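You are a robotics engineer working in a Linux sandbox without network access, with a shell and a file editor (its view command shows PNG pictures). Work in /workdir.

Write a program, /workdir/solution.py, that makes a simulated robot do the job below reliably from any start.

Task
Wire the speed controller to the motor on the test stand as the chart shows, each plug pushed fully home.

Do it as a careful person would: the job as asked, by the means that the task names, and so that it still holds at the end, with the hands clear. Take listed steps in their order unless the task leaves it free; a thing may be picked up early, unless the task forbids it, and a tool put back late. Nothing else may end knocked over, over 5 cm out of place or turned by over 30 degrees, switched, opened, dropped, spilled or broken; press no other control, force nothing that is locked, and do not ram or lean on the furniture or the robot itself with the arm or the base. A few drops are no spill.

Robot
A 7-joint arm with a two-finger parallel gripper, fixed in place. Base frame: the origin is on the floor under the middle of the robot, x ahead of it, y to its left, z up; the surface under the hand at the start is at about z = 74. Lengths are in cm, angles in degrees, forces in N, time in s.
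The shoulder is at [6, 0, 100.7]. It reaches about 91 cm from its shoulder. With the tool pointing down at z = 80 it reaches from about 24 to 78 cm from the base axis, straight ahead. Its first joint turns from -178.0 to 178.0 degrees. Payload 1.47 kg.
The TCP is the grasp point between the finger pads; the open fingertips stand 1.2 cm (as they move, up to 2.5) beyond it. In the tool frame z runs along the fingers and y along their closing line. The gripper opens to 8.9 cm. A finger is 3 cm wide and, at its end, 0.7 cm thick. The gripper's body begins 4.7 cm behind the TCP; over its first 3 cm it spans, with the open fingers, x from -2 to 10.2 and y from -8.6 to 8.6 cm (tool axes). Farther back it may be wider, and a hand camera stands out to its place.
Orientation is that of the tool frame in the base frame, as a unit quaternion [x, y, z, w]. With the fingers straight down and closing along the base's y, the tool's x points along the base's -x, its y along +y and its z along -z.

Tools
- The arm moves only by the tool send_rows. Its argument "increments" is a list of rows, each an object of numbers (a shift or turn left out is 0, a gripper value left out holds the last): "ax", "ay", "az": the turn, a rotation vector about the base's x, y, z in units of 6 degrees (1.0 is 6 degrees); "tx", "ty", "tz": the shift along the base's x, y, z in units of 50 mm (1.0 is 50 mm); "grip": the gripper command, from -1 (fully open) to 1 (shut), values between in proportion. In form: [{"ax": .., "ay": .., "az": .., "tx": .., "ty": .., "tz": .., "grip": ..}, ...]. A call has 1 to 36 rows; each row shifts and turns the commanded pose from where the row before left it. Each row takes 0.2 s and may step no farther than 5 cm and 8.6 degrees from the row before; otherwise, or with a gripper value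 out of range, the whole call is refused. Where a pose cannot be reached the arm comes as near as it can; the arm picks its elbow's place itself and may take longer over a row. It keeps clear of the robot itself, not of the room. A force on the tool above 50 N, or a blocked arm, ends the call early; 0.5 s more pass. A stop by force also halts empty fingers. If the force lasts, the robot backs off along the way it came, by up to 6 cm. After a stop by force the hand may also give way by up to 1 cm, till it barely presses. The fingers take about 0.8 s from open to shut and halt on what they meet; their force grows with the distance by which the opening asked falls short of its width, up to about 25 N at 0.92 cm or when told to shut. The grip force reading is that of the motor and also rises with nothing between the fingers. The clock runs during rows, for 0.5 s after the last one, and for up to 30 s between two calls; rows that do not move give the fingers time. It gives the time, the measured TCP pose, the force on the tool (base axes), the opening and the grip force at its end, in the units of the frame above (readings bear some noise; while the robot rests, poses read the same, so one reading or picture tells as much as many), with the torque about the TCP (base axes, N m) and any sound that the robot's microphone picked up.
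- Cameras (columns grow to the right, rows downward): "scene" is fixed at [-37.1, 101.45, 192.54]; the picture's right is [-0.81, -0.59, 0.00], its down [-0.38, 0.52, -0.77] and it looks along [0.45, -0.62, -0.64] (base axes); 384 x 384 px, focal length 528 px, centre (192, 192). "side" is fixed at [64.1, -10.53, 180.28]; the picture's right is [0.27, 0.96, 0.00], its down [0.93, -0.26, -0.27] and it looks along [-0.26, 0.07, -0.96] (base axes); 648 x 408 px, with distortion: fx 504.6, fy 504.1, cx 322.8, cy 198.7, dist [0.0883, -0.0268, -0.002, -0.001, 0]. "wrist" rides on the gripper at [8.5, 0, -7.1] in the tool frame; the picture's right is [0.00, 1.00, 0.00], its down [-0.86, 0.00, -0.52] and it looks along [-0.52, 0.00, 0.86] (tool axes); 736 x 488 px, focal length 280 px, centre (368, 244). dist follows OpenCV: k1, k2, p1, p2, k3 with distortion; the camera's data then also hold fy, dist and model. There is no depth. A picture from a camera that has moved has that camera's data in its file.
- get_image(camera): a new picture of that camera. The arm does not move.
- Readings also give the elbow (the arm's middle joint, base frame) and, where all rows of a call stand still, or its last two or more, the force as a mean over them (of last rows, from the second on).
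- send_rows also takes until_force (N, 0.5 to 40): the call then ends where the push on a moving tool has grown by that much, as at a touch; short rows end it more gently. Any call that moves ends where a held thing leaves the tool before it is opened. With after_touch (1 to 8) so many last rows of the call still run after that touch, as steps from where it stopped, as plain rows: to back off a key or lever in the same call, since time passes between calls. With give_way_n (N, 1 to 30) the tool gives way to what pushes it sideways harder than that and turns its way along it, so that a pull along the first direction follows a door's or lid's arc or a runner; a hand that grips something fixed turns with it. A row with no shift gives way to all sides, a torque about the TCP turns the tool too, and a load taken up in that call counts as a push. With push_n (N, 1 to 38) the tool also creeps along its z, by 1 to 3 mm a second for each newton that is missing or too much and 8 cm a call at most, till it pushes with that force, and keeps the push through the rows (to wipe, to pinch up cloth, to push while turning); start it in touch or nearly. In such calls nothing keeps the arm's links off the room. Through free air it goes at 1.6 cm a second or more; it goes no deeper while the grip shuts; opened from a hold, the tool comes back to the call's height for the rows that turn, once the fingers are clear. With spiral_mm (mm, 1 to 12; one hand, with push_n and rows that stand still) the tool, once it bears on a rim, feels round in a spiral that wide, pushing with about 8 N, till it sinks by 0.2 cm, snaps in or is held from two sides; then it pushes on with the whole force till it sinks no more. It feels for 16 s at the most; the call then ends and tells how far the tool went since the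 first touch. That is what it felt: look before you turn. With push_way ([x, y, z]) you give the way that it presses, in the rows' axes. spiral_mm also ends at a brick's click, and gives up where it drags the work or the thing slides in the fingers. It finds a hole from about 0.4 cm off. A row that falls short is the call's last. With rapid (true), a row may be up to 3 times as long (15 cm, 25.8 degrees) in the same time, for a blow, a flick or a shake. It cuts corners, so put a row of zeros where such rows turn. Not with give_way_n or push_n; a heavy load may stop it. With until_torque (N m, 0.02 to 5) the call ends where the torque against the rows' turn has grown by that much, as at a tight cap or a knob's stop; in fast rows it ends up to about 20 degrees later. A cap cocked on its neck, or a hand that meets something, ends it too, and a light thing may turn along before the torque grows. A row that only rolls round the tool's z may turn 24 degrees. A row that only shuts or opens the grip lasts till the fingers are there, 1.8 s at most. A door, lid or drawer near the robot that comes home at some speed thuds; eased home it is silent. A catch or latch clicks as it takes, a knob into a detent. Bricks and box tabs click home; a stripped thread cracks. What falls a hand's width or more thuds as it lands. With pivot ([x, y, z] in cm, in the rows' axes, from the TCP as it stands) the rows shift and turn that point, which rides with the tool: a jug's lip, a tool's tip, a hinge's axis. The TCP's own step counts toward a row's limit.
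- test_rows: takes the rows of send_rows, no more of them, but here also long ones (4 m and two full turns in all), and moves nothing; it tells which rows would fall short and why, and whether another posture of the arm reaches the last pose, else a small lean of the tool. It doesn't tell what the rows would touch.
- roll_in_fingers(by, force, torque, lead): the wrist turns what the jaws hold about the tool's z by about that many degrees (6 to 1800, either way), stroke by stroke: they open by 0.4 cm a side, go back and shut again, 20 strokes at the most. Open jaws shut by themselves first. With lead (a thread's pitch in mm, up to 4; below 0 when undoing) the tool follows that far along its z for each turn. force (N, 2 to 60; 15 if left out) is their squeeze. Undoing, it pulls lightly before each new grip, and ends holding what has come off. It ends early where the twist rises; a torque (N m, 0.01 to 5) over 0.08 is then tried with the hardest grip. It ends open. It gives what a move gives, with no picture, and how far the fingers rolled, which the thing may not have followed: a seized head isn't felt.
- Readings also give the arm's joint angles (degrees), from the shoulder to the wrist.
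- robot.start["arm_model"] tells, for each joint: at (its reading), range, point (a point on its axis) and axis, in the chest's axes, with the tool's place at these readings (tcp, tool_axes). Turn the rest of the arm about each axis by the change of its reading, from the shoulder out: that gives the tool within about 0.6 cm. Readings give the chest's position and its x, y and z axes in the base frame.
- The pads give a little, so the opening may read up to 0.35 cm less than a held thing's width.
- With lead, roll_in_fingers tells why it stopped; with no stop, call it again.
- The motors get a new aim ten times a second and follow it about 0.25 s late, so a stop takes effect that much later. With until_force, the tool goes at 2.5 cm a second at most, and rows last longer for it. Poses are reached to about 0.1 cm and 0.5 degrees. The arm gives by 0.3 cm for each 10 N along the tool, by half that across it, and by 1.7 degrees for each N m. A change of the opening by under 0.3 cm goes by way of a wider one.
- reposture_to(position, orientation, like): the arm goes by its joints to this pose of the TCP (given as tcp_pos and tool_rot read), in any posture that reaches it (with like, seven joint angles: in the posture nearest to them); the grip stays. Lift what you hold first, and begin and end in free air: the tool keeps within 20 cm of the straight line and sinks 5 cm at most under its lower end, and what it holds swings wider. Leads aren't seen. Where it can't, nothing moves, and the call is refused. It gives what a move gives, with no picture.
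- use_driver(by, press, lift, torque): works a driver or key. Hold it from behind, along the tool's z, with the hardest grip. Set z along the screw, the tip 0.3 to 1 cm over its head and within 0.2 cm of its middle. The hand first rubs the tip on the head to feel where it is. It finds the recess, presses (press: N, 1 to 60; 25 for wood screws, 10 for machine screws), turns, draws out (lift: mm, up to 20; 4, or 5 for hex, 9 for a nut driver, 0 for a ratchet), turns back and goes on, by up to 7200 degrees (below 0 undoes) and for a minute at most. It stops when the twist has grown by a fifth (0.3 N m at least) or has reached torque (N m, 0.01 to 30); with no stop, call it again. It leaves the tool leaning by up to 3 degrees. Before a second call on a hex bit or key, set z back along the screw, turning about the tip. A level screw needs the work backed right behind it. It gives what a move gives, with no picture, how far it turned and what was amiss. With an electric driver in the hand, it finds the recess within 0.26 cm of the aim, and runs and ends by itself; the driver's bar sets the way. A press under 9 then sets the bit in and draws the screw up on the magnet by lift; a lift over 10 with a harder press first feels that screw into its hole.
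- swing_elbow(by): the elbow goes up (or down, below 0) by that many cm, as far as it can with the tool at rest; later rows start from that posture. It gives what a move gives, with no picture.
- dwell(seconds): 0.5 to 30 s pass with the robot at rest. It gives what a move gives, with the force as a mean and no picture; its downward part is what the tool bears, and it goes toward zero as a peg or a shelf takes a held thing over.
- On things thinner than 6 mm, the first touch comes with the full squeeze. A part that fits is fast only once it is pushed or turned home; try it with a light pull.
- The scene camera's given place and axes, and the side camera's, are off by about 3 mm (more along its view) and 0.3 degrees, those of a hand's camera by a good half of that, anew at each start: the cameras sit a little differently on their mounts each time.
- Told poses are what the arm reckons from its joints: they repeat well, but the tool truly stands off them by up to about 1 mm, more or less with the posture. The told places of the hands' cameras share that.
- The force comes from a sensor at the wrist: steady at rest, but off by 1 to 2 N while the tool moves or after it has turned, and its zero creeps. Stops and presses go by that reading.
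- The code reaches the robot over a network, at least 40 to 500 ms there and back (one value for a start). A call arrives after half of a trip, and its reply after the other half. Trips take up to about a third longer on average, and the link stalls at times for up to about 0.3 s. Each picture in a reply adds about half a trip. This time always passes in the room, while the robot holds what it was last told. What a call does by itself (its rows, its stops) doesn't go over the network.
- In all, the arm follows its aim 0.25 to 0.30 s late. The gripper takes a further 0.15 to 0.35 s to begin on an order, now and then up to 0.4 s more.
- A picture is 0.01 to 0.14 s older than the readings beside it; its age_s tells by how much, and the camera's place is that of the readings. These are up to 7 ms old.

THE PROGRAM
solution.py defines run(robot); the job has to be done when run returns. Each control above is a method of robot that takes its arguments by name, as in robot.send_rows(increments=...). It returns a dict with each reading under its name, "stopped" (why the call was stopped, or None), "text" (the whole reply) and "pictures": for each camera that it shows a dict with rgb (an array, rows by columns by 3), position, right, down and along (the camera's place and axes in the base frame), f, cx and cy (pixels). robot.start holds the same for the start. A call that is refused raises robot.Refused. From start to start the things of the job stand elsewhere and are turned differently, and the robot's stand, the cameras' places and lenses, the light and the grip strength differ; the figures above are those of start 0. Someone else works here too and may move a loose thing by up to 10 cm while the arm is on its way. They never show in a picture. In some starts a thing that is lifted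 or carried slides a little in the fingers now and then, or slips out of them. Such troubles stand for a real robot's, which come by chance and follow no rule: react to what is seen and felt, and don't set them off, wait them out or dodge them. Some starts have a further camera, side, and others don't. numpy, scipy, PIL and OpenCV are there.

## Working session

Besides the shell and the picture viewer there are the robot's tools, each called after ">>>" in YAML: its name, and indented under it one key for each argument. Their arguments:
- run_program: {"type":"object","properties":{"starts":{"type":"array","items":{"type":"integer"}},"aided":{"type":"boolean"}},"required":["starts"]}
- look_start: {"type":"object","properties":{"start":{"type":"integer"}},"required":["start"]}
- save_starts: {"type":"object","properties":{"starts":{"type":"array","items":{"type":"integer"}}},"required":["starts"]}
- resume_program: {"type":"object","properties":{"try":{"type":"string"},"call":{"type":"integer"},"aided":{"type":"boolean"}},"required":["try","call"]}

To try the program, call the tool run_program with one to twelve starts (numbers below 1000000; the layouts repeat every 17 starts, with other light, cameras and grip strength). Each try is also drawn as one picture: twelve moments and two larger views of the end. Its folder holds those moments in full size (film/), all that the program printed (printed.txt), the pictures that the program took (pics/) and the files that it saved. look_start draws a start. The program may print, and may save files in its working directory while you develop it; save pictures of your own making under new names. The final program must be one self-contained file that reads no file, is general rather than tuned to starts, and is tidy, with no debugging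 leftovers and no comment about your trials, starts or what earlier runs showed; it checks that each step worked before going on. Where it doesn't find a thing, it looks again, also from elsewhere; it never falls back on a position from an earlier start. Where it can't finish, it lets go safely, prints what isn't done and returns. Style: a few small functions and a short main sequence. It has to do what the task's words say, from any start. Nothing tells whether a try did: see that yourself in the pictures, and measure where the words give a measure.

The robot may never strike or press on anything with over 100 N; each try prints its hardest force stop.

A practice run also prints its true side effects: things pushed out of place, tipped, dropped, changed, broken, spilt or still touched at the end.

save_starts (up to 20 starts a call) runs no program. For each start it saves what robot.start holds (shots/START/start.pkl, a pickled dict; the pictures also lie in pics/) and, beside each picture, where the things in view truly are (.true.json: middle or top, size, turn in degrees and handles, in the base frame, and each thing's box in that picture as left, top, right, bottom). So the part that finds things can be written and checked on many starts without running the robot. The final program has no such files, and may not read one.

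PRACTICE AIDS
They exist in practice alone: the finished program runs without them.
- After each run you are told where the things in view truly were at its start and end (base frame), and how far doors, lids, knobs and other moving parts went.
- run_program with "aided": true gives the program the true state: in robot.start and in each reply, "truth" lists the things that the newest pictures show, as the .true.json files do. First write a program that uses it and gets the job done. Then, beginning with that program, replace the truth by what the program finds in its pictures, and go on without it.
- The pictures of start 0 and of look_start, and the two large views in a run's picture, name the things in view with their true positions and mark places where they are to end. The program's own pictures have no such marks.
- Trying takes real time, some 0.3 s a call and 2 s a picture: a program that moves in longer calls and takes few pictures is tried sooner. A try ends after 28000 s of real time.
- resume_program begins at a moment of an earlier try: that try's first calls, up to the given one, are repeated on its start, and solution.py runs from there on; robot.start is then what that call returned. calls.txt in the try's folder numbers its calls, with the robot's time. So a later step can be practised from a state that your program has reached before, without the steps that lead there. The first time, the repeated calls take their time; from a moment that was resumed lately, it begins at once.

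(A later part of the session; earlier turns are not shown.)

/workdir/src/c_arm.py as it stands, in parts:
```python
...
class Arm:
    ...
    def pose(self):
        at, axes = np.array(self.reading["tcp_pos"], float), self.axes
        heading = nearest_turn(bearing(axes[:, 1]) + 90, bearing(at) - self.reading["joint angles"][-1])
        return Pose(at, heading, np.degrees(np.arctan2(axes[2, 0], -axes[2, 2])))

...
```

```bash
cd /workdir; sed 's/Plug(colour=//; s/roll=0.0, //' runs/005_start0/log.txt | cut -c1-230 | head -90; grep -n -i "pic\|REFUS" runs/005_start0/moves.txt | cut -c1-160 | sed -n 7,45p; grep REFUS runs/005_start1/moves.txt | head -2
```

```text
[c25 p6 t37] [[ 46.12 -14.01   0.05]  [ 46.09   6.99   0.1 ]] 77.05 [ 0.05 -0.07  0.04  0.08  0.07  0.02] {'black': {'motor': 'sensor', 'controller': 'sensor'}, 'blue': {'motor': 'A', 'controller': 'A'}, 'yellow': {'motor': 'B', '
[c25 p6 t37] ===== black 0
[c29 p7 t42] guesses [(([33.97, 14.58, 74.61]), 197.27, 0.88), (([33.18, 18.62, 74.61]), 196.05, 0.86), (([36.46, 19.57, 74.61]), 200.88, 0.29), (([37.83, 15.52, 74.61]), 7.49, 0.25), (([48.39, 23.13, 74.61]), 195.94, 0.22)]
[c36 p9 t54] examined 'black', at=([33.15, 18.66, 74.38]), yaw=196.49, pitch=-0.25, match=0.85)
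[c36 p9 t54] lies 1.0 1.24
[c40 p10 t58] hover 'black', at=([33.3 , 18.7 , 74.56]), yaw=195.34, pitch=0.0, match=0.87)
[c46 p10 t68] touch [-0.01 -0.03 -0.15]
[c51 p11 t77] in hand [0.63 0.   4.62] [ 0.72 -0.    4.74] 0.77
[c56 p12 t83] hole [ 0.02  0.07 -0.  ] carried [46.09  2.03 79.94]
[c57 p12 t87] touch [ 0.02 -0.   -0.12] False
[c58 p12 t91] pushed [ 0.04  0.   -0.81] True stopped in row 10: it sank and bears again, or is held from two sides; the commanded pose is now the measured one ['stopped', 'text', 'time', 'tcp_pos', 'tool_rot', 'ft_force', 'mean f
[c63 p13 t97] ===== black 1
[c68 p14 t105] guesses [(([34.26,  9.91, 74.61]), 122.31, 0.83), (([43.14, -6.04, 74.61]), 298.74, 0.41), (([43.67, -6.1 , 74.61]), 302.77, 0.33), (([35.72,  6.93, 74.61]), 287.11, 0.23), (([41.33, -3.59, 74.61]), 131.85, 0.22)]
[c75 p16 t115] examined 'black', at=([34.31,  9.98, 74.85]), yaw=122.07, pitch=8.72, match=0.80)
[c75 p16 t115] lies 0.99 0.44
[c77 p16 t115] relay 'black', at=([32.07, 17.47, 74.56]), yaw=90.07, pitch=0, match=0.80) 122.07
[c84 p16 t128] SETBACK the black plug is not in the fingers
[c86 p16 t131] ===== black 2
[c91 p17 t139] guesses [(([34.28,  9.93, 74.61]), 121.40, 0.84), (([43.66, -6.22, 74.61]), 307.46, 0.34), (([42.87, -4.61, 74.61]), 110.60, 0.34), (([41.67, -3.92, 74.61]), 288.55, 0.26), (([35.7 ,  6.97, 74.61]), 286.42, 0.24)]
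[c98 p19 t149] examined 'black', at=([34.34,  9.96, 74.8 ]), yaw=121.65, pitch=8.66, match=0.79)
[c98 p19 t149] lies 0.99 0.43
[c100 p19 t149] relay 'black', at=([32.07, 17.47, 74.56]), yaw=90.07, pitch=0, match=0.79) 121.65
[c107 p19 t162] SETBACK the black plug is not in the fingers
[c109 p19 t165] ===== black 3
[c114 p20 t174] guesses [(([34.27,  9.92, 74.61]), 121.49, 0.84), (([42.81, -4.61, 74.61]), 470.38, 0.31), (([35.86,  6.56, 74.61]), 288.04, 0.23), (([41.19, -3.46, 74.61]), 129.43, 0.22), (([38.3 ,  3.92, 74.61]), 105.60, 0.21)]
[c121 p22 t183] examined 'black', at=([34.32,  9.97, 74.82]), yaw=121.30, pitch=8.12, match=0.79)
[c121 p22 t183] lies 0.99 0.34
[c123 p22 t183] relay 'black', at=([32.07, 17.47, 74.56]), yaw=90.07, pitch=0, match=0.79) 121.30
[c143 p24 t217] examined 'black', at=([32.84, 16.18, 74.43]), yaw=102.17, pitch=-5.75, match=0.73)
[c143 p24 t217] lies 1.0 1.10
[c147 p25 t221] hover 'black', at=([32.92, 16.05, 74.56]), yaw=102.31, pitch=0.0, match=0.71)
[c153 p25 t231] touch [ 0.04 -0.09 -0.15]
[c158 p26 t239] in hand [0.73 0.   4.7 ] [ 0.81 -0.05  4.81] 0.80
[c163 p27 t245] hole None carried [46.08 -9.05 79.94]
[c164 p27 t248] touch [ 0.    0.05 -0.05] False
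[c165 p27 t258] pushed [ 0.01  0.28 -0.92] True stopped in row 10: it sank and bears again, or is held from two sides; the commanded pose is now the measured one ['stopped', 'text', 'time', 'tcp_pos', 'tool_rot', 'ft_force', 'mean
[c170 p28 t264] ===== blue 0
[c175 p29 t271] guesses [(([ 30.14, -24.92,  74.61]), 179.56, 0.87), (([ 30.09, -29.1 ,  74.61]), 179.57, 0.87), (([ 32.13, -24.9 ,  74.61]), 538.45, 0.45), (([ 32.36, -29.06,  74.61]), 537.34, 0.41), (([ 44.56, -24.88,  74.61]), 
[c182 p31 t282] examined 'blue', at=([ 30.02, -29.08,  74.59]), yaw=179.45, pitch=0.51, match=0.87)
[c182 p31 t282] lies 1.0 2.46
[c186 p32 t286] hover 'blue', at=([ 30.13, -29.07,  74.61]), yaw=179.64, pitch=0.0, match=0.93)
[c192 p32 t296] touch [ 0.06 -0.06 -0.16]
[c197 p33 t303] in hand [0.69 0.   4.65] [ 0.7  -0.02  4.67] 0.91
[c202 p34 t309] hole [-0.04 -0.01 -0.  ] carried [ 46.11 -12.37  80.02]
[c203 p34 t313] touch [ 0.02 -0.04 -0.23] False
[c204 p34 t320] pushed [-0.1  -0.02 -1.03] True stopped in row 10: it sank and bears again, or is held from two sides; the commanded pose is now the measured one ['stopped', 'text', 'time', 'tcp_pos', 'tool_rot', 'ft_force', 'mean
[c209 p35 t327] ===== blue 1
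[c214 p36 t337] guesses [(([ 35.74, -21.75,  74.61]), 185.82, 0.87), (([ 42.46, -21.52,  74.61]), 188.80, 0.47), (([ 42.26, -21.29,  74.61]), 363.49, 0.45), (([ 38.17, -21.57,  74.61]), 184.70, 0.45), (([ 50.12, -21.37,  74.61]), 
[c221 p38 t348] examined 'blue', at=([ 35.78, -21.74,  74.69]), yaw=185.60, pitch=2.48, match=0.83)
[c221 p38 t348] lies 1.0 -0.75
[c223 p38 t348] relay 'blue', at=([ 29.14, -33.53,  74.61]), yaw=-149.92, pitch=0, match=0.83) -174.39
[c243 p40 t383] examined 'blue', at=([ 30.26, -32.89,  72.92]), yaw=-150.35, pitch=-53.52, match=0.0)
[c243 p40 t383] SETBACK the blue plug does not lie well
[c244 p40 t384] ===== blue 2
[c249 p41 t392] guesses [(([ 38.09, -24.18,  74.61]), 197.47, 0.80), (([ 44.18, -22.38,  74.61]), 16.20, 0.48), (([ 43.95, -22.52,  74.61]), 200.65, 0.45), (([ 45.4 , -21.91,  74.61]), 197.97, 0.36)]
[c256 p43 t402] examined 'blue', at=([ 38.16, -24.16,  74.74]), yaw=197.49, pitch=1.54, match=0.88)
[c256 p43 t402] lies 0.99 -2.25
[c258 p43 t402] relay 'blue', at=([ 38.15, -39.52,  74.61]), yaw=-119.92, pitch=0, match=0.88) -162.50
[c265 p43 t415] SETBACK the blue plug is not in the fingers
[c267 p43 t418] ===== blue 3
[c272 p44 t428] guesses [(([ 38.15, -24.29,  74.61]), 197.99, 0.79), (([ 44.18, -22.42,  74.61]), 16.31, 0.47), (([ 40.52, -23.54,  74.61]), 196.93, 0.47), (([ 45.8 , -21.86,  74.61]), 380.86, 0.45), (([ 45.54, -21.86,  74.61]), 1
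[c279 p46 t438] examined 'blue', at=([ 38.22, -24.27,  74.75]), yaw=198.13, pitch=2.45, match=0.88)
[c279 p46 t438] lies 0.98 -2.04
[c281 p46 t438] relay 'blue', at=([ 38.15, -39.52,  74.61]), yaw=-119.92, pitch=0, match=0.88) -161.86
[c288 p46 t451] SETBACK the blue plug is not in the fingers
[c290 p46 t454] ===== yellow 0
[c295 p47 t462] guesses [(([33.67, 35.21, 74.61]), 157.59, 0.71), (([32.02, 31.36, 74.61]), 517.58, 0.68), (([32.54, 31.16, 74.61]), 156.87, 0.68), (([50.95, 28.14, 74.61]), 92.86, 0.26), (([36.43, 33.79, 74.61]), 327.38, 0.24)]
[c302 p49 t472] examined 'yellow', at=([33.56, 35.28, 74.55]), yaw=157.74, pitch=0.06, match=0.83)
[c302 p49 t472] lies 1.0 6.22
[c306 p50 t476] hover 'yellow', at=([33.68, 35.23, 74.61]), yaw=157.57, pitch=0.0, match=0.86)
[c312 p50 t486] touch [-0.02  0.03 -0.16]
[c317 p51 t494] in hand [0.69 0.   4.56] [ 0.72 -0.    4.61] 0.72
[c322 p52 t500] hole [-0.01  0.   -0.  ] carried [46.09  8.69 80.04]
[c323 p52 t504] touch [-0.03  0.03 -0.15] False
[c324 p52 t511] pushed [-0.05  0.02 -0.9 ] True stopped in row 10: it sank and bears again, or is held from two sides; the commanded pose is now the measured one ['stopped', 'text', 'time', 'tcp_pos', 'tool_rot', 'ft_force', 'mean
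[c329 p53 t518] ===== yellow 1
[c334 p54 t528] guesses [(([40.79, 17.19, 74.61]), 154.07, 0.87), (([41.89, 16.49, 74.61]), 519.69, 0.41), (([46.1 , 14.7 , 74.61]), 523.73, 0.27)]
[c341 p56 t538] examined 'yellow', at=([40.82, 17.2 , 74.63]), yaw=153.21, pitch=3.26, match=0.84)
[c341 p56 t538] lies 0.91 -2.20
[c343 p56 t538] relay 'yellow', at=([38.05, 32.48, 74.61]), yaw=120.07, pitch=0, match=0.84) 153.21
[c363 p58 t572] examined 'yellow', at=([38.76, 31.24, 72.96]), yaw=119.85, pitch=-50.82, match=0.0)
[c363 p58 t572] SETBACK the yellow plug does not lie well
[c364 p58 t574] ===== yellow 2
[c369 p59 t580] guesses [(([42.25, 18.57, 74.61]), 144.26, 0.86), (([45.38, 16.36, 74.61]), 326.12, 0.30), (([46.5 , 15.35, 74.61]), 512.75, 0.28)]
[c376 p61 t591] examined 'yellow', at=([42.2 , 18.58, 74.77]), yaw=143.66, pitch=0.75, match=0.88)
[c376 p61 t591] lies 0.98 -3.25
[c378 p61 t591] relay 'yellow', at=([38.05, 32.48, 74.61]), yaw=120.07, pitch=0, match=0.88) 143.66
[c385 p61 t604] SETBACK the yellow plug is not in the fingers
[c387 p61 t607] ===== yellow 3
[c392 p62 t616] guesses [(([42.26, 18.6 , 74.61]), 143.94, 0.87), (([43.93, 17.25, 74.61]), 507.49, 0.35), (([47.35, 15.12, 74.61]), 330.48, 0.27)]
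25:c25 pic 6 []
29:c29 pic 7 [([32.6, 18.6, 74.5], -74.0, 90), ([33.5, 14.5, 74.5], -72.0, 90)]
33:c33 pic 8 [([32.6, 18.6, 74.5], -74.0, 90), ([33.5, 14.5, 74.5], -72.0, 90)]
36:c36 pic 9 [([32.6, 18.6, 74.5], -74.0, 90)]
40:c40 pic 10 [([32.6, 18.6, 74.5], -74.0, 90), ([33.5, 14.5, 74.5], -72.0, 90)]
51:c51 pic 11 [([34.1, 1.0, 84.0], -179.0, 45)]
56:c56 pic 12 [([46.0, 2.0, 79.8], -180.0, 1)]
60:c60 pic 13 [([46.1, 2.1, 77.8], 179.0, 1)]
68:c68 pic 14 []
72:c72 pic 15 [([34.0, 10.4, 74.9], -143.0, 80)]
75:c75 pic 16 [([34.0, 10.4, 74.9], -143.0, 80)]
91:c91 pic 17 []
95:c95 pic 18 [([34.0, 10.4, 74.9], -143.0, 80)]
98:c98 pic 19 [([34.0, 10.4, 74.9], -143.0, 80)]
114:c114 pic 20 []
118:c118 pic 21 [([34.0, 10.4, 74.9], -143.0, 80)]
121:c121 pic 22 [([34.0, 10.4, 74.9], -143.0, 80)]
140:c140 pic 23 []
143:c143 pic 24 [([32.7, 16.7, 74.7], -169.0, 90)]
147:c147 pic 25 [([32.7, 16.7, 74.7], -169.0, 90)]
158:c158 pic 26 [([34.2, -10.2, 84.0], 179.0, 45)]
163:c163 pic 27 [([46.1, -9.1, 79.7], -180.0, 1)]
167:c167 pic 28 [([46.1, -8.9, 77.8], 179.0, 7)]
175:c175 pic 29 [([29.6, -24.8, 74.5], -91.0, 90), ([29.5, -29.0, 74.5], -91.0, 90)]
179:c179 pic 30 [([29.5, -29.0, 74.5], -91.0, 90)]
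182:c182 pic 31 [([29.6, -24.8, 74.5], -91.0, 90), ([29.5, -29.0, 74.5], -91.0, 90)]
186:c186 pic 32 [([29.6, -24.8, 74.5], -91.0, 90), ([29.5, -29.0, 74.5], -91.0, 90)]
197:c197 pic 33 [([35.3, -12.4, 84.1], -90.0, 45)]
202:c202 pic 34 [([46.2, -12.4, 79.9], -90.0, 1), ([46.1, -8.9, 77.8], 180.0, 5)]
206:c206 pic 35 [([46.0, -12.3, 77.7], -90.0, 2), ([46.1, -8.9, 77.8], 180.0, 5)]
214:c214 pic 36 []
218:c218 pic 37 [([35.3, -21.7, 74.7], -91.0, 89)]
221:c221 pic 38 [([35.3, -21.7, 74.7], -91.0, 89)]
240:c240 pic 39 []
243:c243 pic 40 []
249:c249 pic 41 []
253:c253 pic 42 [([37.7, -24.3, 74.8], -73.0, 89)]
256:c256 pic 43 [([37.7, -24.3, 74.8], -73.0, 89)]
272:c272 pic 44 []
c153 reposture_to REFUSED it found no way there; nothing moved
c155 reposture_to REFUSED it found no way there; nothing moved
```

View /workdir/runs/005_start3/film.png

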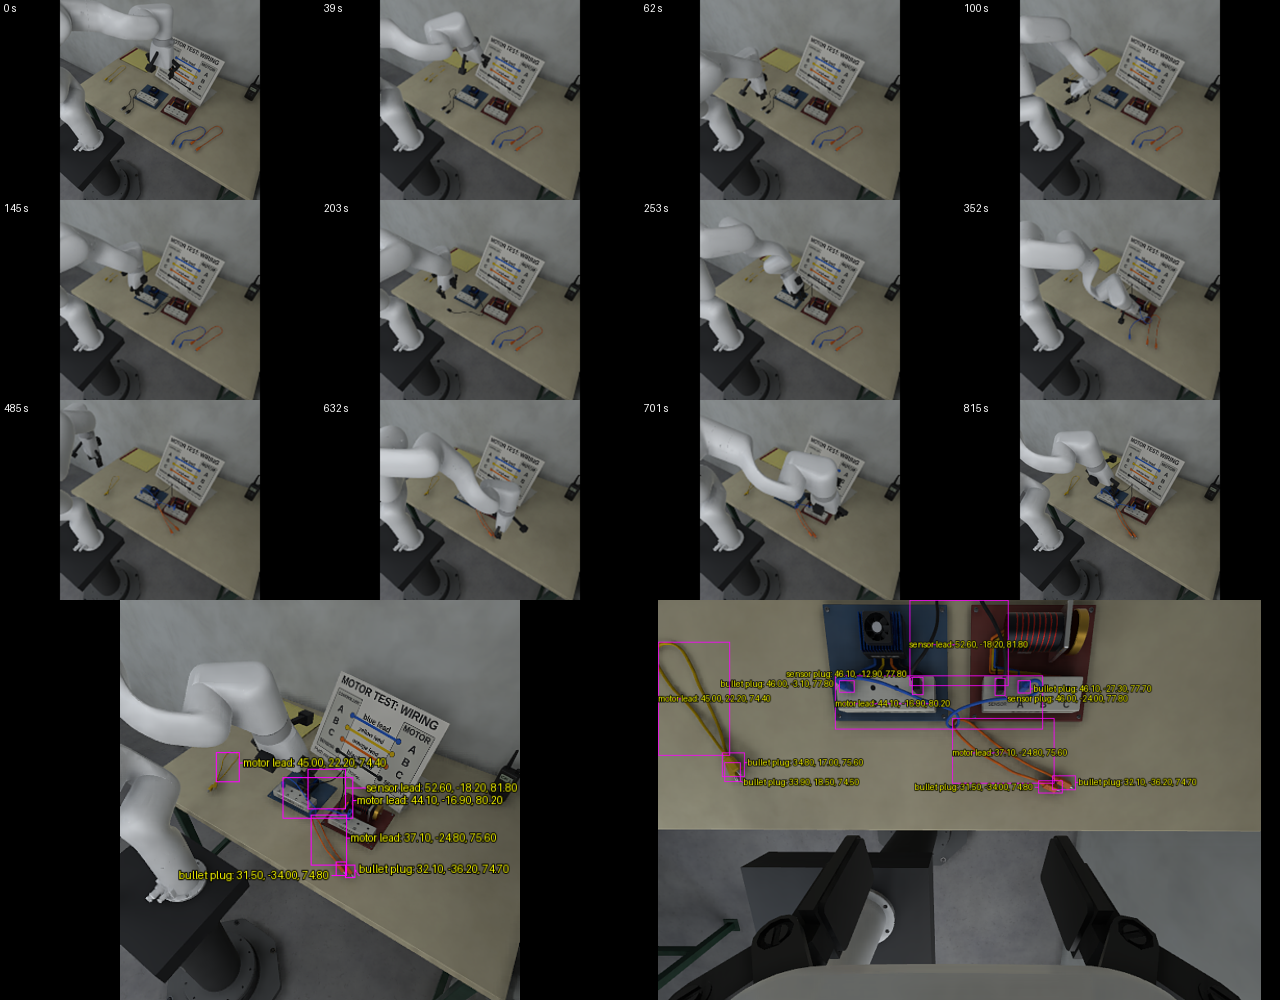

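```bash
cd /workdir && r=runs/005_start0; GAM=.7 python3 dev/mont.py 4 0.62 $r/p0{12,13,14,16,24,27,28,29,34,36,38,40,41,47,52,54}.pkl; sed -n '78,86p;224,238p;259,266p' $r/moves.txt | cut -c1-220
```

```text
c78 send_rows 2 {} t116.8 [34.2, 10.16, 87.18] F[-0.4, -0.1, 0.1] w8.84 q[39, -27, -20, 158, -12, 48, -93]  
c79 send_rows 3 {} t118.8 [34.19, 10.17, 87.17] F[-0.1, -0.4, 0.1] w3.07 q[39, -27, -20, 158, -12, 48, -93]  
c80 send_rows 3 {} t120.1 [34.24, 10.11, 79.19] F[0.1, -0.4, -0.3] w3.07 q[41, -12, -23, 163, -10, 28, -95]  
c81 dwell 0 {'seconds': 0.5} t121.2 [34.22, 10.11, 79.2] F[-0.3, -0.3, 0.2] w3.07 q[41, -12, -23, 163, -10, 28, -95]  
c82 send_rows 1 {} t122.0 [34.15, 10.2, 79.19] F[-0.1, -0.4, 0.5] w3.07 q[41, -12, -23, 163, -10, 28, -95]  
c83 send_rows 17 {'until_force': 3} t126.0 [34.16, 10.19, 77.15] F[0.1, 0.0, -0.2] w3.07 q[42, -7, -24, 164, -8, 23, -97]  
c84 send_rows 3 {} t127.9 [34.17, 10.19, 77.07] F[-0.1, 0.1, -0.1] w1.96 q[42, -7, -24, 164, -7, 22, -96]  
c85 send_rows 3 {} t129.5 [34.16, 10.19, 77.07] F[0.0, 0.2, -0.2] w3.11 q[42, -7, -24, 164, -7, 22, -96]  
c86 send_rows 4 {} t130.9 [34.13, 10.16, 83.12] F[-0.1, 0.2, -0.2] w3.11 q[39, -21, -21, 162, -12, 38, -93]  
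c224 send_rows 2 {} t350.1 [35.58, -21.71, 87.0] F[0.2, 0.5, 0.6] w8.88 q[-39, -11, 3, 146, 0, 45, 138]  
c225 send_rows 3 {} t352.9 [35.58, -21.71, 87.0] F[0.5, 0.4, 0.7] w2.52 q[-39, -11, 3, 146, 0, 45, 138]  
c226 send_rows 3 {} t354.2 [35.55, -21.78, 79.07] F[0.3, 0.3, 0.4] w2.52 q[-39, 1, 2, 150, 0, 29, 138]  
c227 dwell 0 {'seconds': 0.5} t355.3 [35.54, -21.77, 79.08] F[0.2, 0.5, 0.6] w2.52 q[-39, 1, 2, 150, 0, 29, 138]  
c228 send_rows 1 {} t356.1 [35.54, -21.79, 78.98] F[0.3, 0.5, 0.5] w2.52 q[-39, 1, 2, 150, 0, 29, 138]  
c229 send_rows 17 {'until_force': 3} t360.1 [35.59, -21.8, 77.0] F[-0.1, 0.1, 0.1] w2.52 q[-39, 5, 2, 150, 0, 25, 138]  
c230 send_rows 3 {} t362.0 [35.59, -21.8, 77.01] F[0.0, -0.1, 0.0] w1.15 q[-39, 5, 2, 150, 0, 25, 138]  
c231 send_rows 18 {} t366.2 [29.02, -33.63, 78.36] F[0.4, 0.1, -0.4] w1.15 q[-44, 8, -11, 142, 3, 30, 92]  
c232 send_rows 13 {'until_force': 3} t369.6 [29.04, -33.61, 77.04] F[0.4, -0.2, 0.3] w1.15 q[-44, 11, -11, 142, 4, 28, 91]  stopped in row 13: the force on the tool changed by as much as was asked; the commanded pose now
c233 send_rows 3 {} t371.5 [29.04, -33.61, 77.04] F[0.2, -0.2, -0.2] w2.52 q[-44, 11, -11, 142, 4, 28, 91]  
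c234 send_rows 3 {} t372.7 [28.94, -33.64, 84.94] F[0.1, 0.2, 0.2] w2.52 q[-43, -1, -13, 140, 0, 42, 95]  
c235 send_rows 3 {} t374.8 [28.95, -33.66, 84.96] F[-0.1, 0.0, -0.3] w8.84 q[-43, -1, -13, 140, 0, 42, 95]  
c236 send_rows 5 {} t376.4 [28.93, -33.67, 101.02] F[0.2, -0.1, -0.4] w8.84 q[-42, -14, -12, 124, -3, 69, 97]  
c237 reposture_to 0 {} t377.4 [27.42, -34.51, 101.01] F[0.2, 0.0, -0.2] w8.84 q[-52, -14, -5, 124, -1, 69, 93]  
c238 send_rows 5 {} t379.0 [29.86, -38.84, 85.67] F[0.1, -0.2, 0.0] w8.84 q[-51, 6, -6, 129, -2, 45, 94]  
c259 send_rows 2 {} t404.3 [37.95, -24.28, 87.11] F[0.1, 0.2, -0.1] w8.84 q[-35, -5, -2, 139, -1, 46, 126]  
c260 send_rows 3 {} t406.3 [37.94, -24.27, 87.1] F[0.1, 0.2, 0.0] w2.52 q[-35, -5, -2, 140, -1, 45, 126]  
c261 send_rows 3 {} t407.6 [37.99, -24.1, 79.04] F[0.0, 0.0, 0.0] w2.52 q[-34, 6, -3, 143, 0, 31, 126]  
c262 dwell 0 {'seconds': 0.5} t408.6 [38.0, -24.11, 79.09] F[0.0, 0.0, 0.1] w2.52 q[-34, 6, -3, 143, 0, 31, 126]  
c263 send_rows 1 {} t409.5 [37.98, -24.27, 79.09] F[0.1, -0.2, 0.2] w2.52 q[-35, 6, -3, 143, 1, 31, 124]  
c264 send_rows 17 {'until_force': 3} t413.5 [37.97, -24.3, 77.04] F[0.1, -0.1, 0.0] w2.52 q[-34, 10, -3, 143, 1, 27, 124]  
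c265 send_rows 3 {} t415.1 [37.97, -24.3, 77.04] F[0.0, 0.2, 0.2] w1.55 q[-34, 10, -3, 143, 1, 27, 124]  
c266 send_rows 3 {} t416.8 [37.97, -24.3, 77.04] F[0.0, 0.0, 0.1] w2.74 q[-34, 10, -3, 143, 1, 27, 124]  
```

View /workdir/v/m.png

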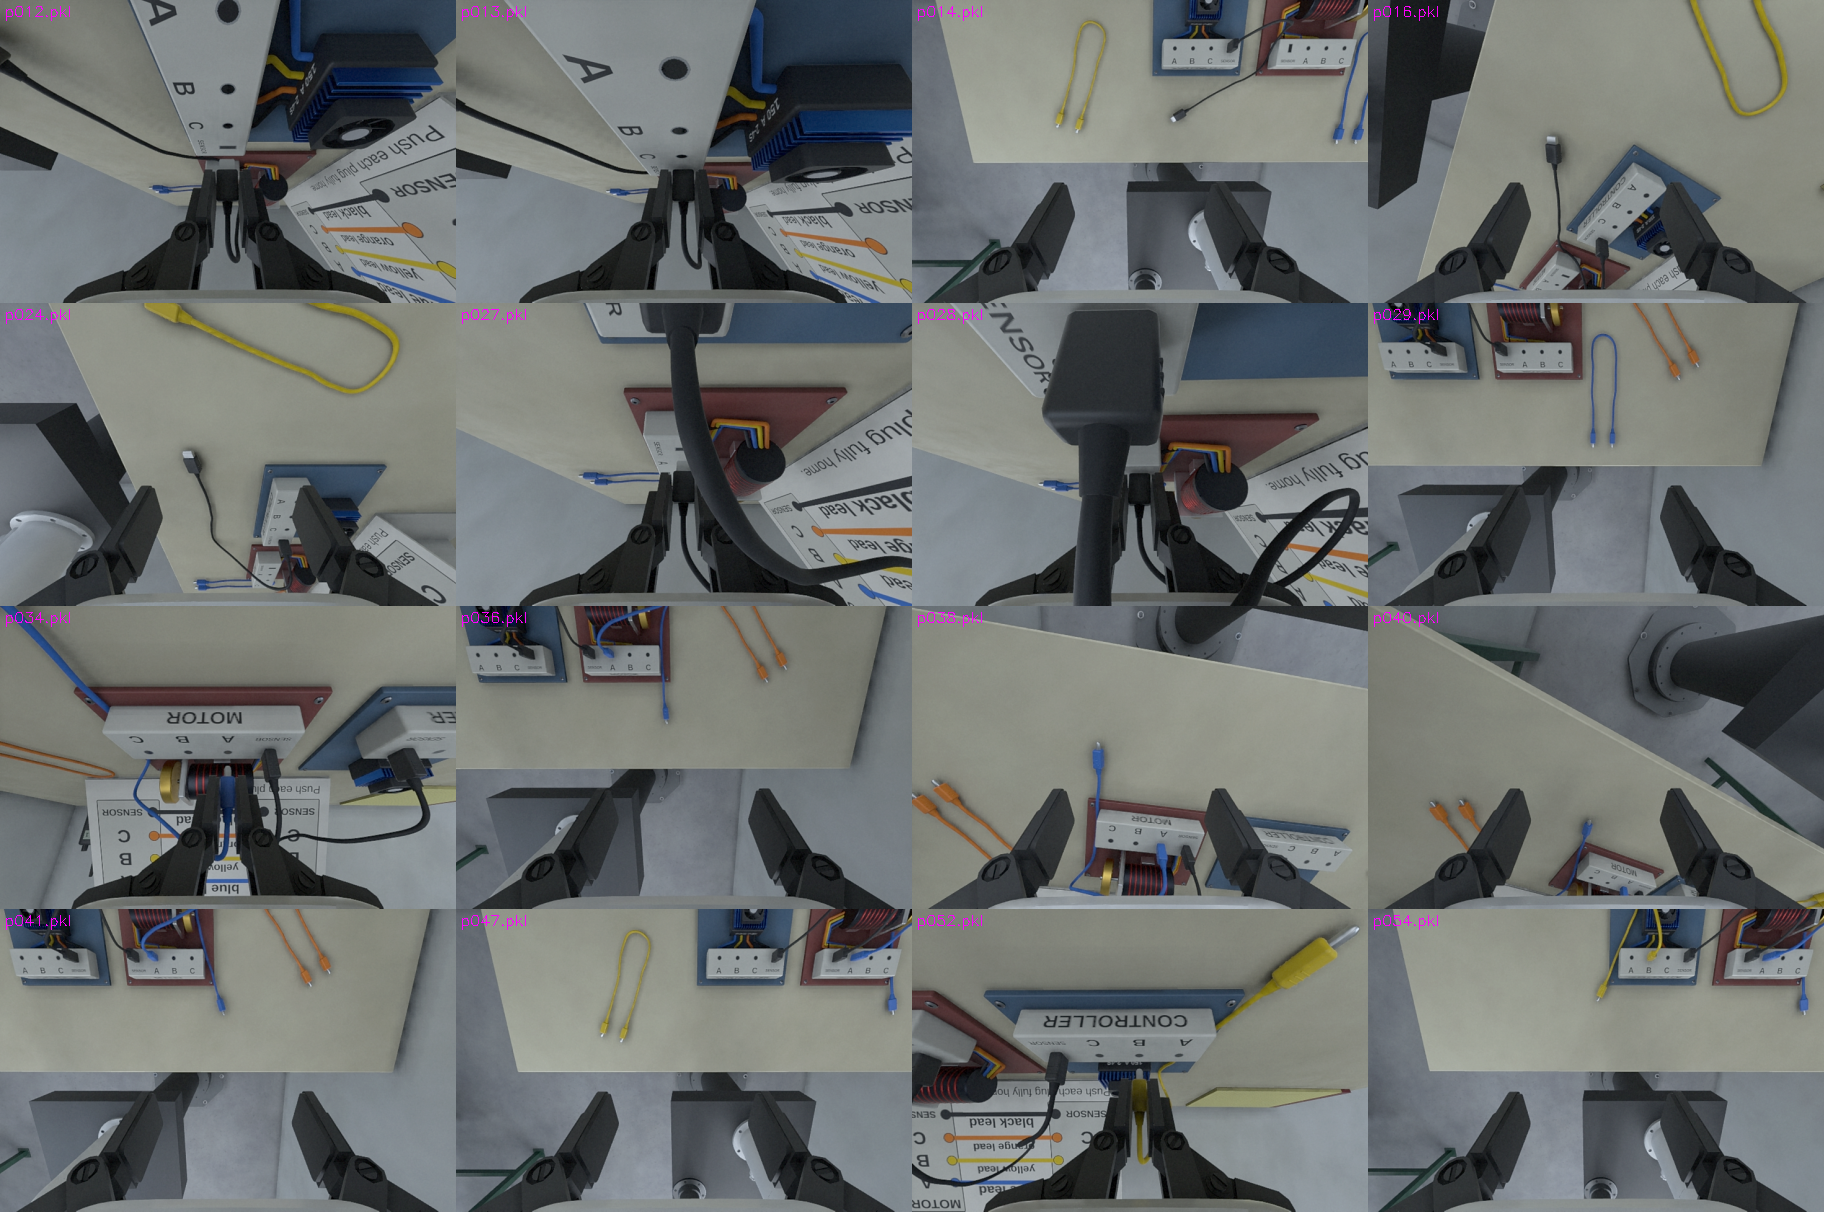

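```bash
cd /workdir && cat > dev/lg.sh <<'E'
#!/bin/bash
# usage: lg.sh run [from_call to_call]
awk -v a=${2:-0} -v b=${3:-99999} '{n=substr($1,3)+0; if(n>=a&&n<=b)print}' /workdir/runs/$1/log.txt | sed -E 's/Plug\(colour=//g; s/roll=0.0, //g; s/stopped in row [0-9]+: //; s/the commanded pose.*//; s/[()]//g; s/ +/ /g; s/,//g; s/(yaw|pitch|match|at|roll)=//g' | cut -c1-${W:-150}
E
chmod +x dev/lg.sh; dev/lg.sh 005_start3 26 300 | grep -v "guesses\|hover"; dev/lg.sh 005_start5 660 700 | grep -v guesses; grep -h "50 N\|force" runs/005_start5/moves.txt | grep -v until_force | cut -c1-250
r=runs/005_start3; s=runs/005_start5; GAM=.7 python3 dev/mont.py 4 0.62 $r/p0{14,24,26,29,30,35,36,37,39,40,41,42}.pkl runs/005_start1/p0{17,19}.pkl $s/p{109,111}.pkl
```

```text
[c36 p9 t56] examined 'black' [31.9  0.12 74.32] 170.21 0.40 0.87
[c36 p9 t56] lies 1.0 -0.31
[c38 p9 t56] relay 'black' [29.09 11.47 74.49] 135.00 0 0.87 170.21
[c58 p11 t95] examined 'black' [29.09 11.5  74.31] 135.08 0.10 0.86
[c58 p11 t95] lies 1.0 2.18
[c68 p12 t110] touch [ 0.01 0.01 -0.05]
[c73 p13 t120] in hand [0.55 0. 4.69] [ 0.65 -0.02 4.83] 0.93
[c78 p14 t127] hole [ 0.04 -0.15 -0. ] carried [ 46.05 -12.93 79.85]
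[c79 p14 t132] touch [ 0.04 -0.01 -0.13] False
[c80 p14 t138] pushed [ 0.01 -0.05 -0.8 ] True it sank and bears again or is held from two sides; 
[c85 p15 t145] ===== black 1
[c97 p18 t166] examined 'black' [ 36.06 -14.13 74.22] 126.16 1.15 0.82
[c97 p18 t166] lies 1.0 -0.60
[c99 p18 t166] relay 'black' [32.09 -3.53 74.49] 90.00 0 0.82 126.16
[c119 p20 t204] examined 'black' [32.46 -4.02 74.26] 87.62 -1.29 0.77
[c119 p20 t204] lies 0.98 4.45
[c129 p21 t220] touch [ 0.03 0.03 -0.09]
[c134 p22 t228] in hand [0.57 0. 4.65] [ 0.58 -0.02 4.67] 0.93
[c139 p23 t235] hole None carried [ 46.1 -24.02 79.86]
[c140 p23 t240] touch [ 0.04 0. -0.25] False
[c141 p23 t248] pushed [-0.07 -0.05 -0.95] True it sank and bears again or is held from two sides; 
[c146 p24 t255] ===== blue 0
[c158 p27 t275] examined 'blue' [ 28.72 -41.37 74.52] 186.08 -0.20 0.84
[c158 p27 t275] lies 1.0 1.74
[c168 p28 t290] touch [-0.04 -0.02 0.03]
[c170 p28 t295] SETBACK the held thing left the tool; 
[c171 p28 t296] ===== blue 1
[c183 p31 t319] examined 'blue' [ 28.59 -40.43 74.49] 183.81 0.03 0.84
[c183 p31 t319] lies 1.0 1.78
[c193 p32 t334] touch [-0.01 -0.03 -0.02]
[c198 p33 t342] in hand [0.59 0. 4.65] [ 0.61 -0.01 4.67] 0.77
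[c203 p34 t348] hole [0.19 0. 0. ] carried [ 46.1 -27.37 79.84]
[c204 p34 t352] touch [ 0.04 -0.03 -0.12] False
[c205 p34 t356] pushed [ 0.11 -0.01 -0.9 ] True it sank and bears again or is held from two sides; 
[c210 p35 t363] ===== blue 2
[c222 p38 t385] examined 'blue' [ 29.89 -34.16 74.7 ] 212.16 8.21 0.83
[c222 p38 t385] lies 0.94 1.95
[c232 p39 t400] touch [-0.07 -0.02 -0.01]
[c237 p40 t410] in hand [0.53 0. 4.62] [0.57 0.01 4.69] 0.66
[c242 p41 t417] hole [0.05 0.06 0. ] carried [46.07 -3.11 79.92]
[c243 p41 t421] touch [0.06 0.02 0.06] False
[c244 p41 t426] pushed [ 0.17 0.04 -0.84] True it sank and bears again or is held from two sides; 
[c249 p42 t434] ===== yellow 0
[c261 p45 t454] examined 'yellow' [45.4  29.38 74.45] 185.83 -0.05 0.89
[c261 p45 t454] lies 0.99 -5.38
[c263 p45 t454] relay 'yellow' [35.09 17.47 74.54] 210.00 0 0.89 185.83
[c283 p47 t492] examined 'yellow' [35.19 17.49 75.78] 223.82 8.39 0.49
[c283 p47 t492] SETBACK the yellow plug does not lie well
[c284 p47 t495] ===== yellow 1
[c296 p50 t515] examined 'yellow' [34.62 18.4  74.88] 171.00 12.64 0.44
[c662 p106 t1098] examined 'orange' [ 57.08 -33.08 74.91] 233.84 10.10 0.87
[c662 p106 t1098] lies 0.99 3.35
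[c666 p107 t1103] hover 'orange' [ 57.06 -33.13 74.67] 234.08 0.0 0.91
[c672 p107 t1114] touch [ 0.02 -0.02 -0. ]
[c677 p108 t1124] in hand [0.52 0. 4.69] [-0.08 -0. 3.82] 0.97
[c682 p109 t1130] hole [-0.1 0.07 -0. ] carried [61.11 10.38 80.01]
[c683 p109 t1136] touch [ 0.05 0.04 -1.14] False
[c684 p109 t1154] pushed [ 0. 0.06 -1.13] False None ['stopped' 'text' 'time' 'tcp_pos' 'tool_rot' 'ft_force' 'mean force' 'wrist_torque' 'width' 'gri
[c687 p110 t1157] SETBACK the orange plug did not snap in
c81 send_rows 3 {} t136.5 [45.8, 31.16, 77.62] F[-0.3, 0.0, 1.3] w0.0 q[37, 24, 1, 120, 0, 36, -104]  stopped in row 3: the force on the tool passed its limit at 50 N (the readings are from after the stop); the commanded pose is now the measured one
```

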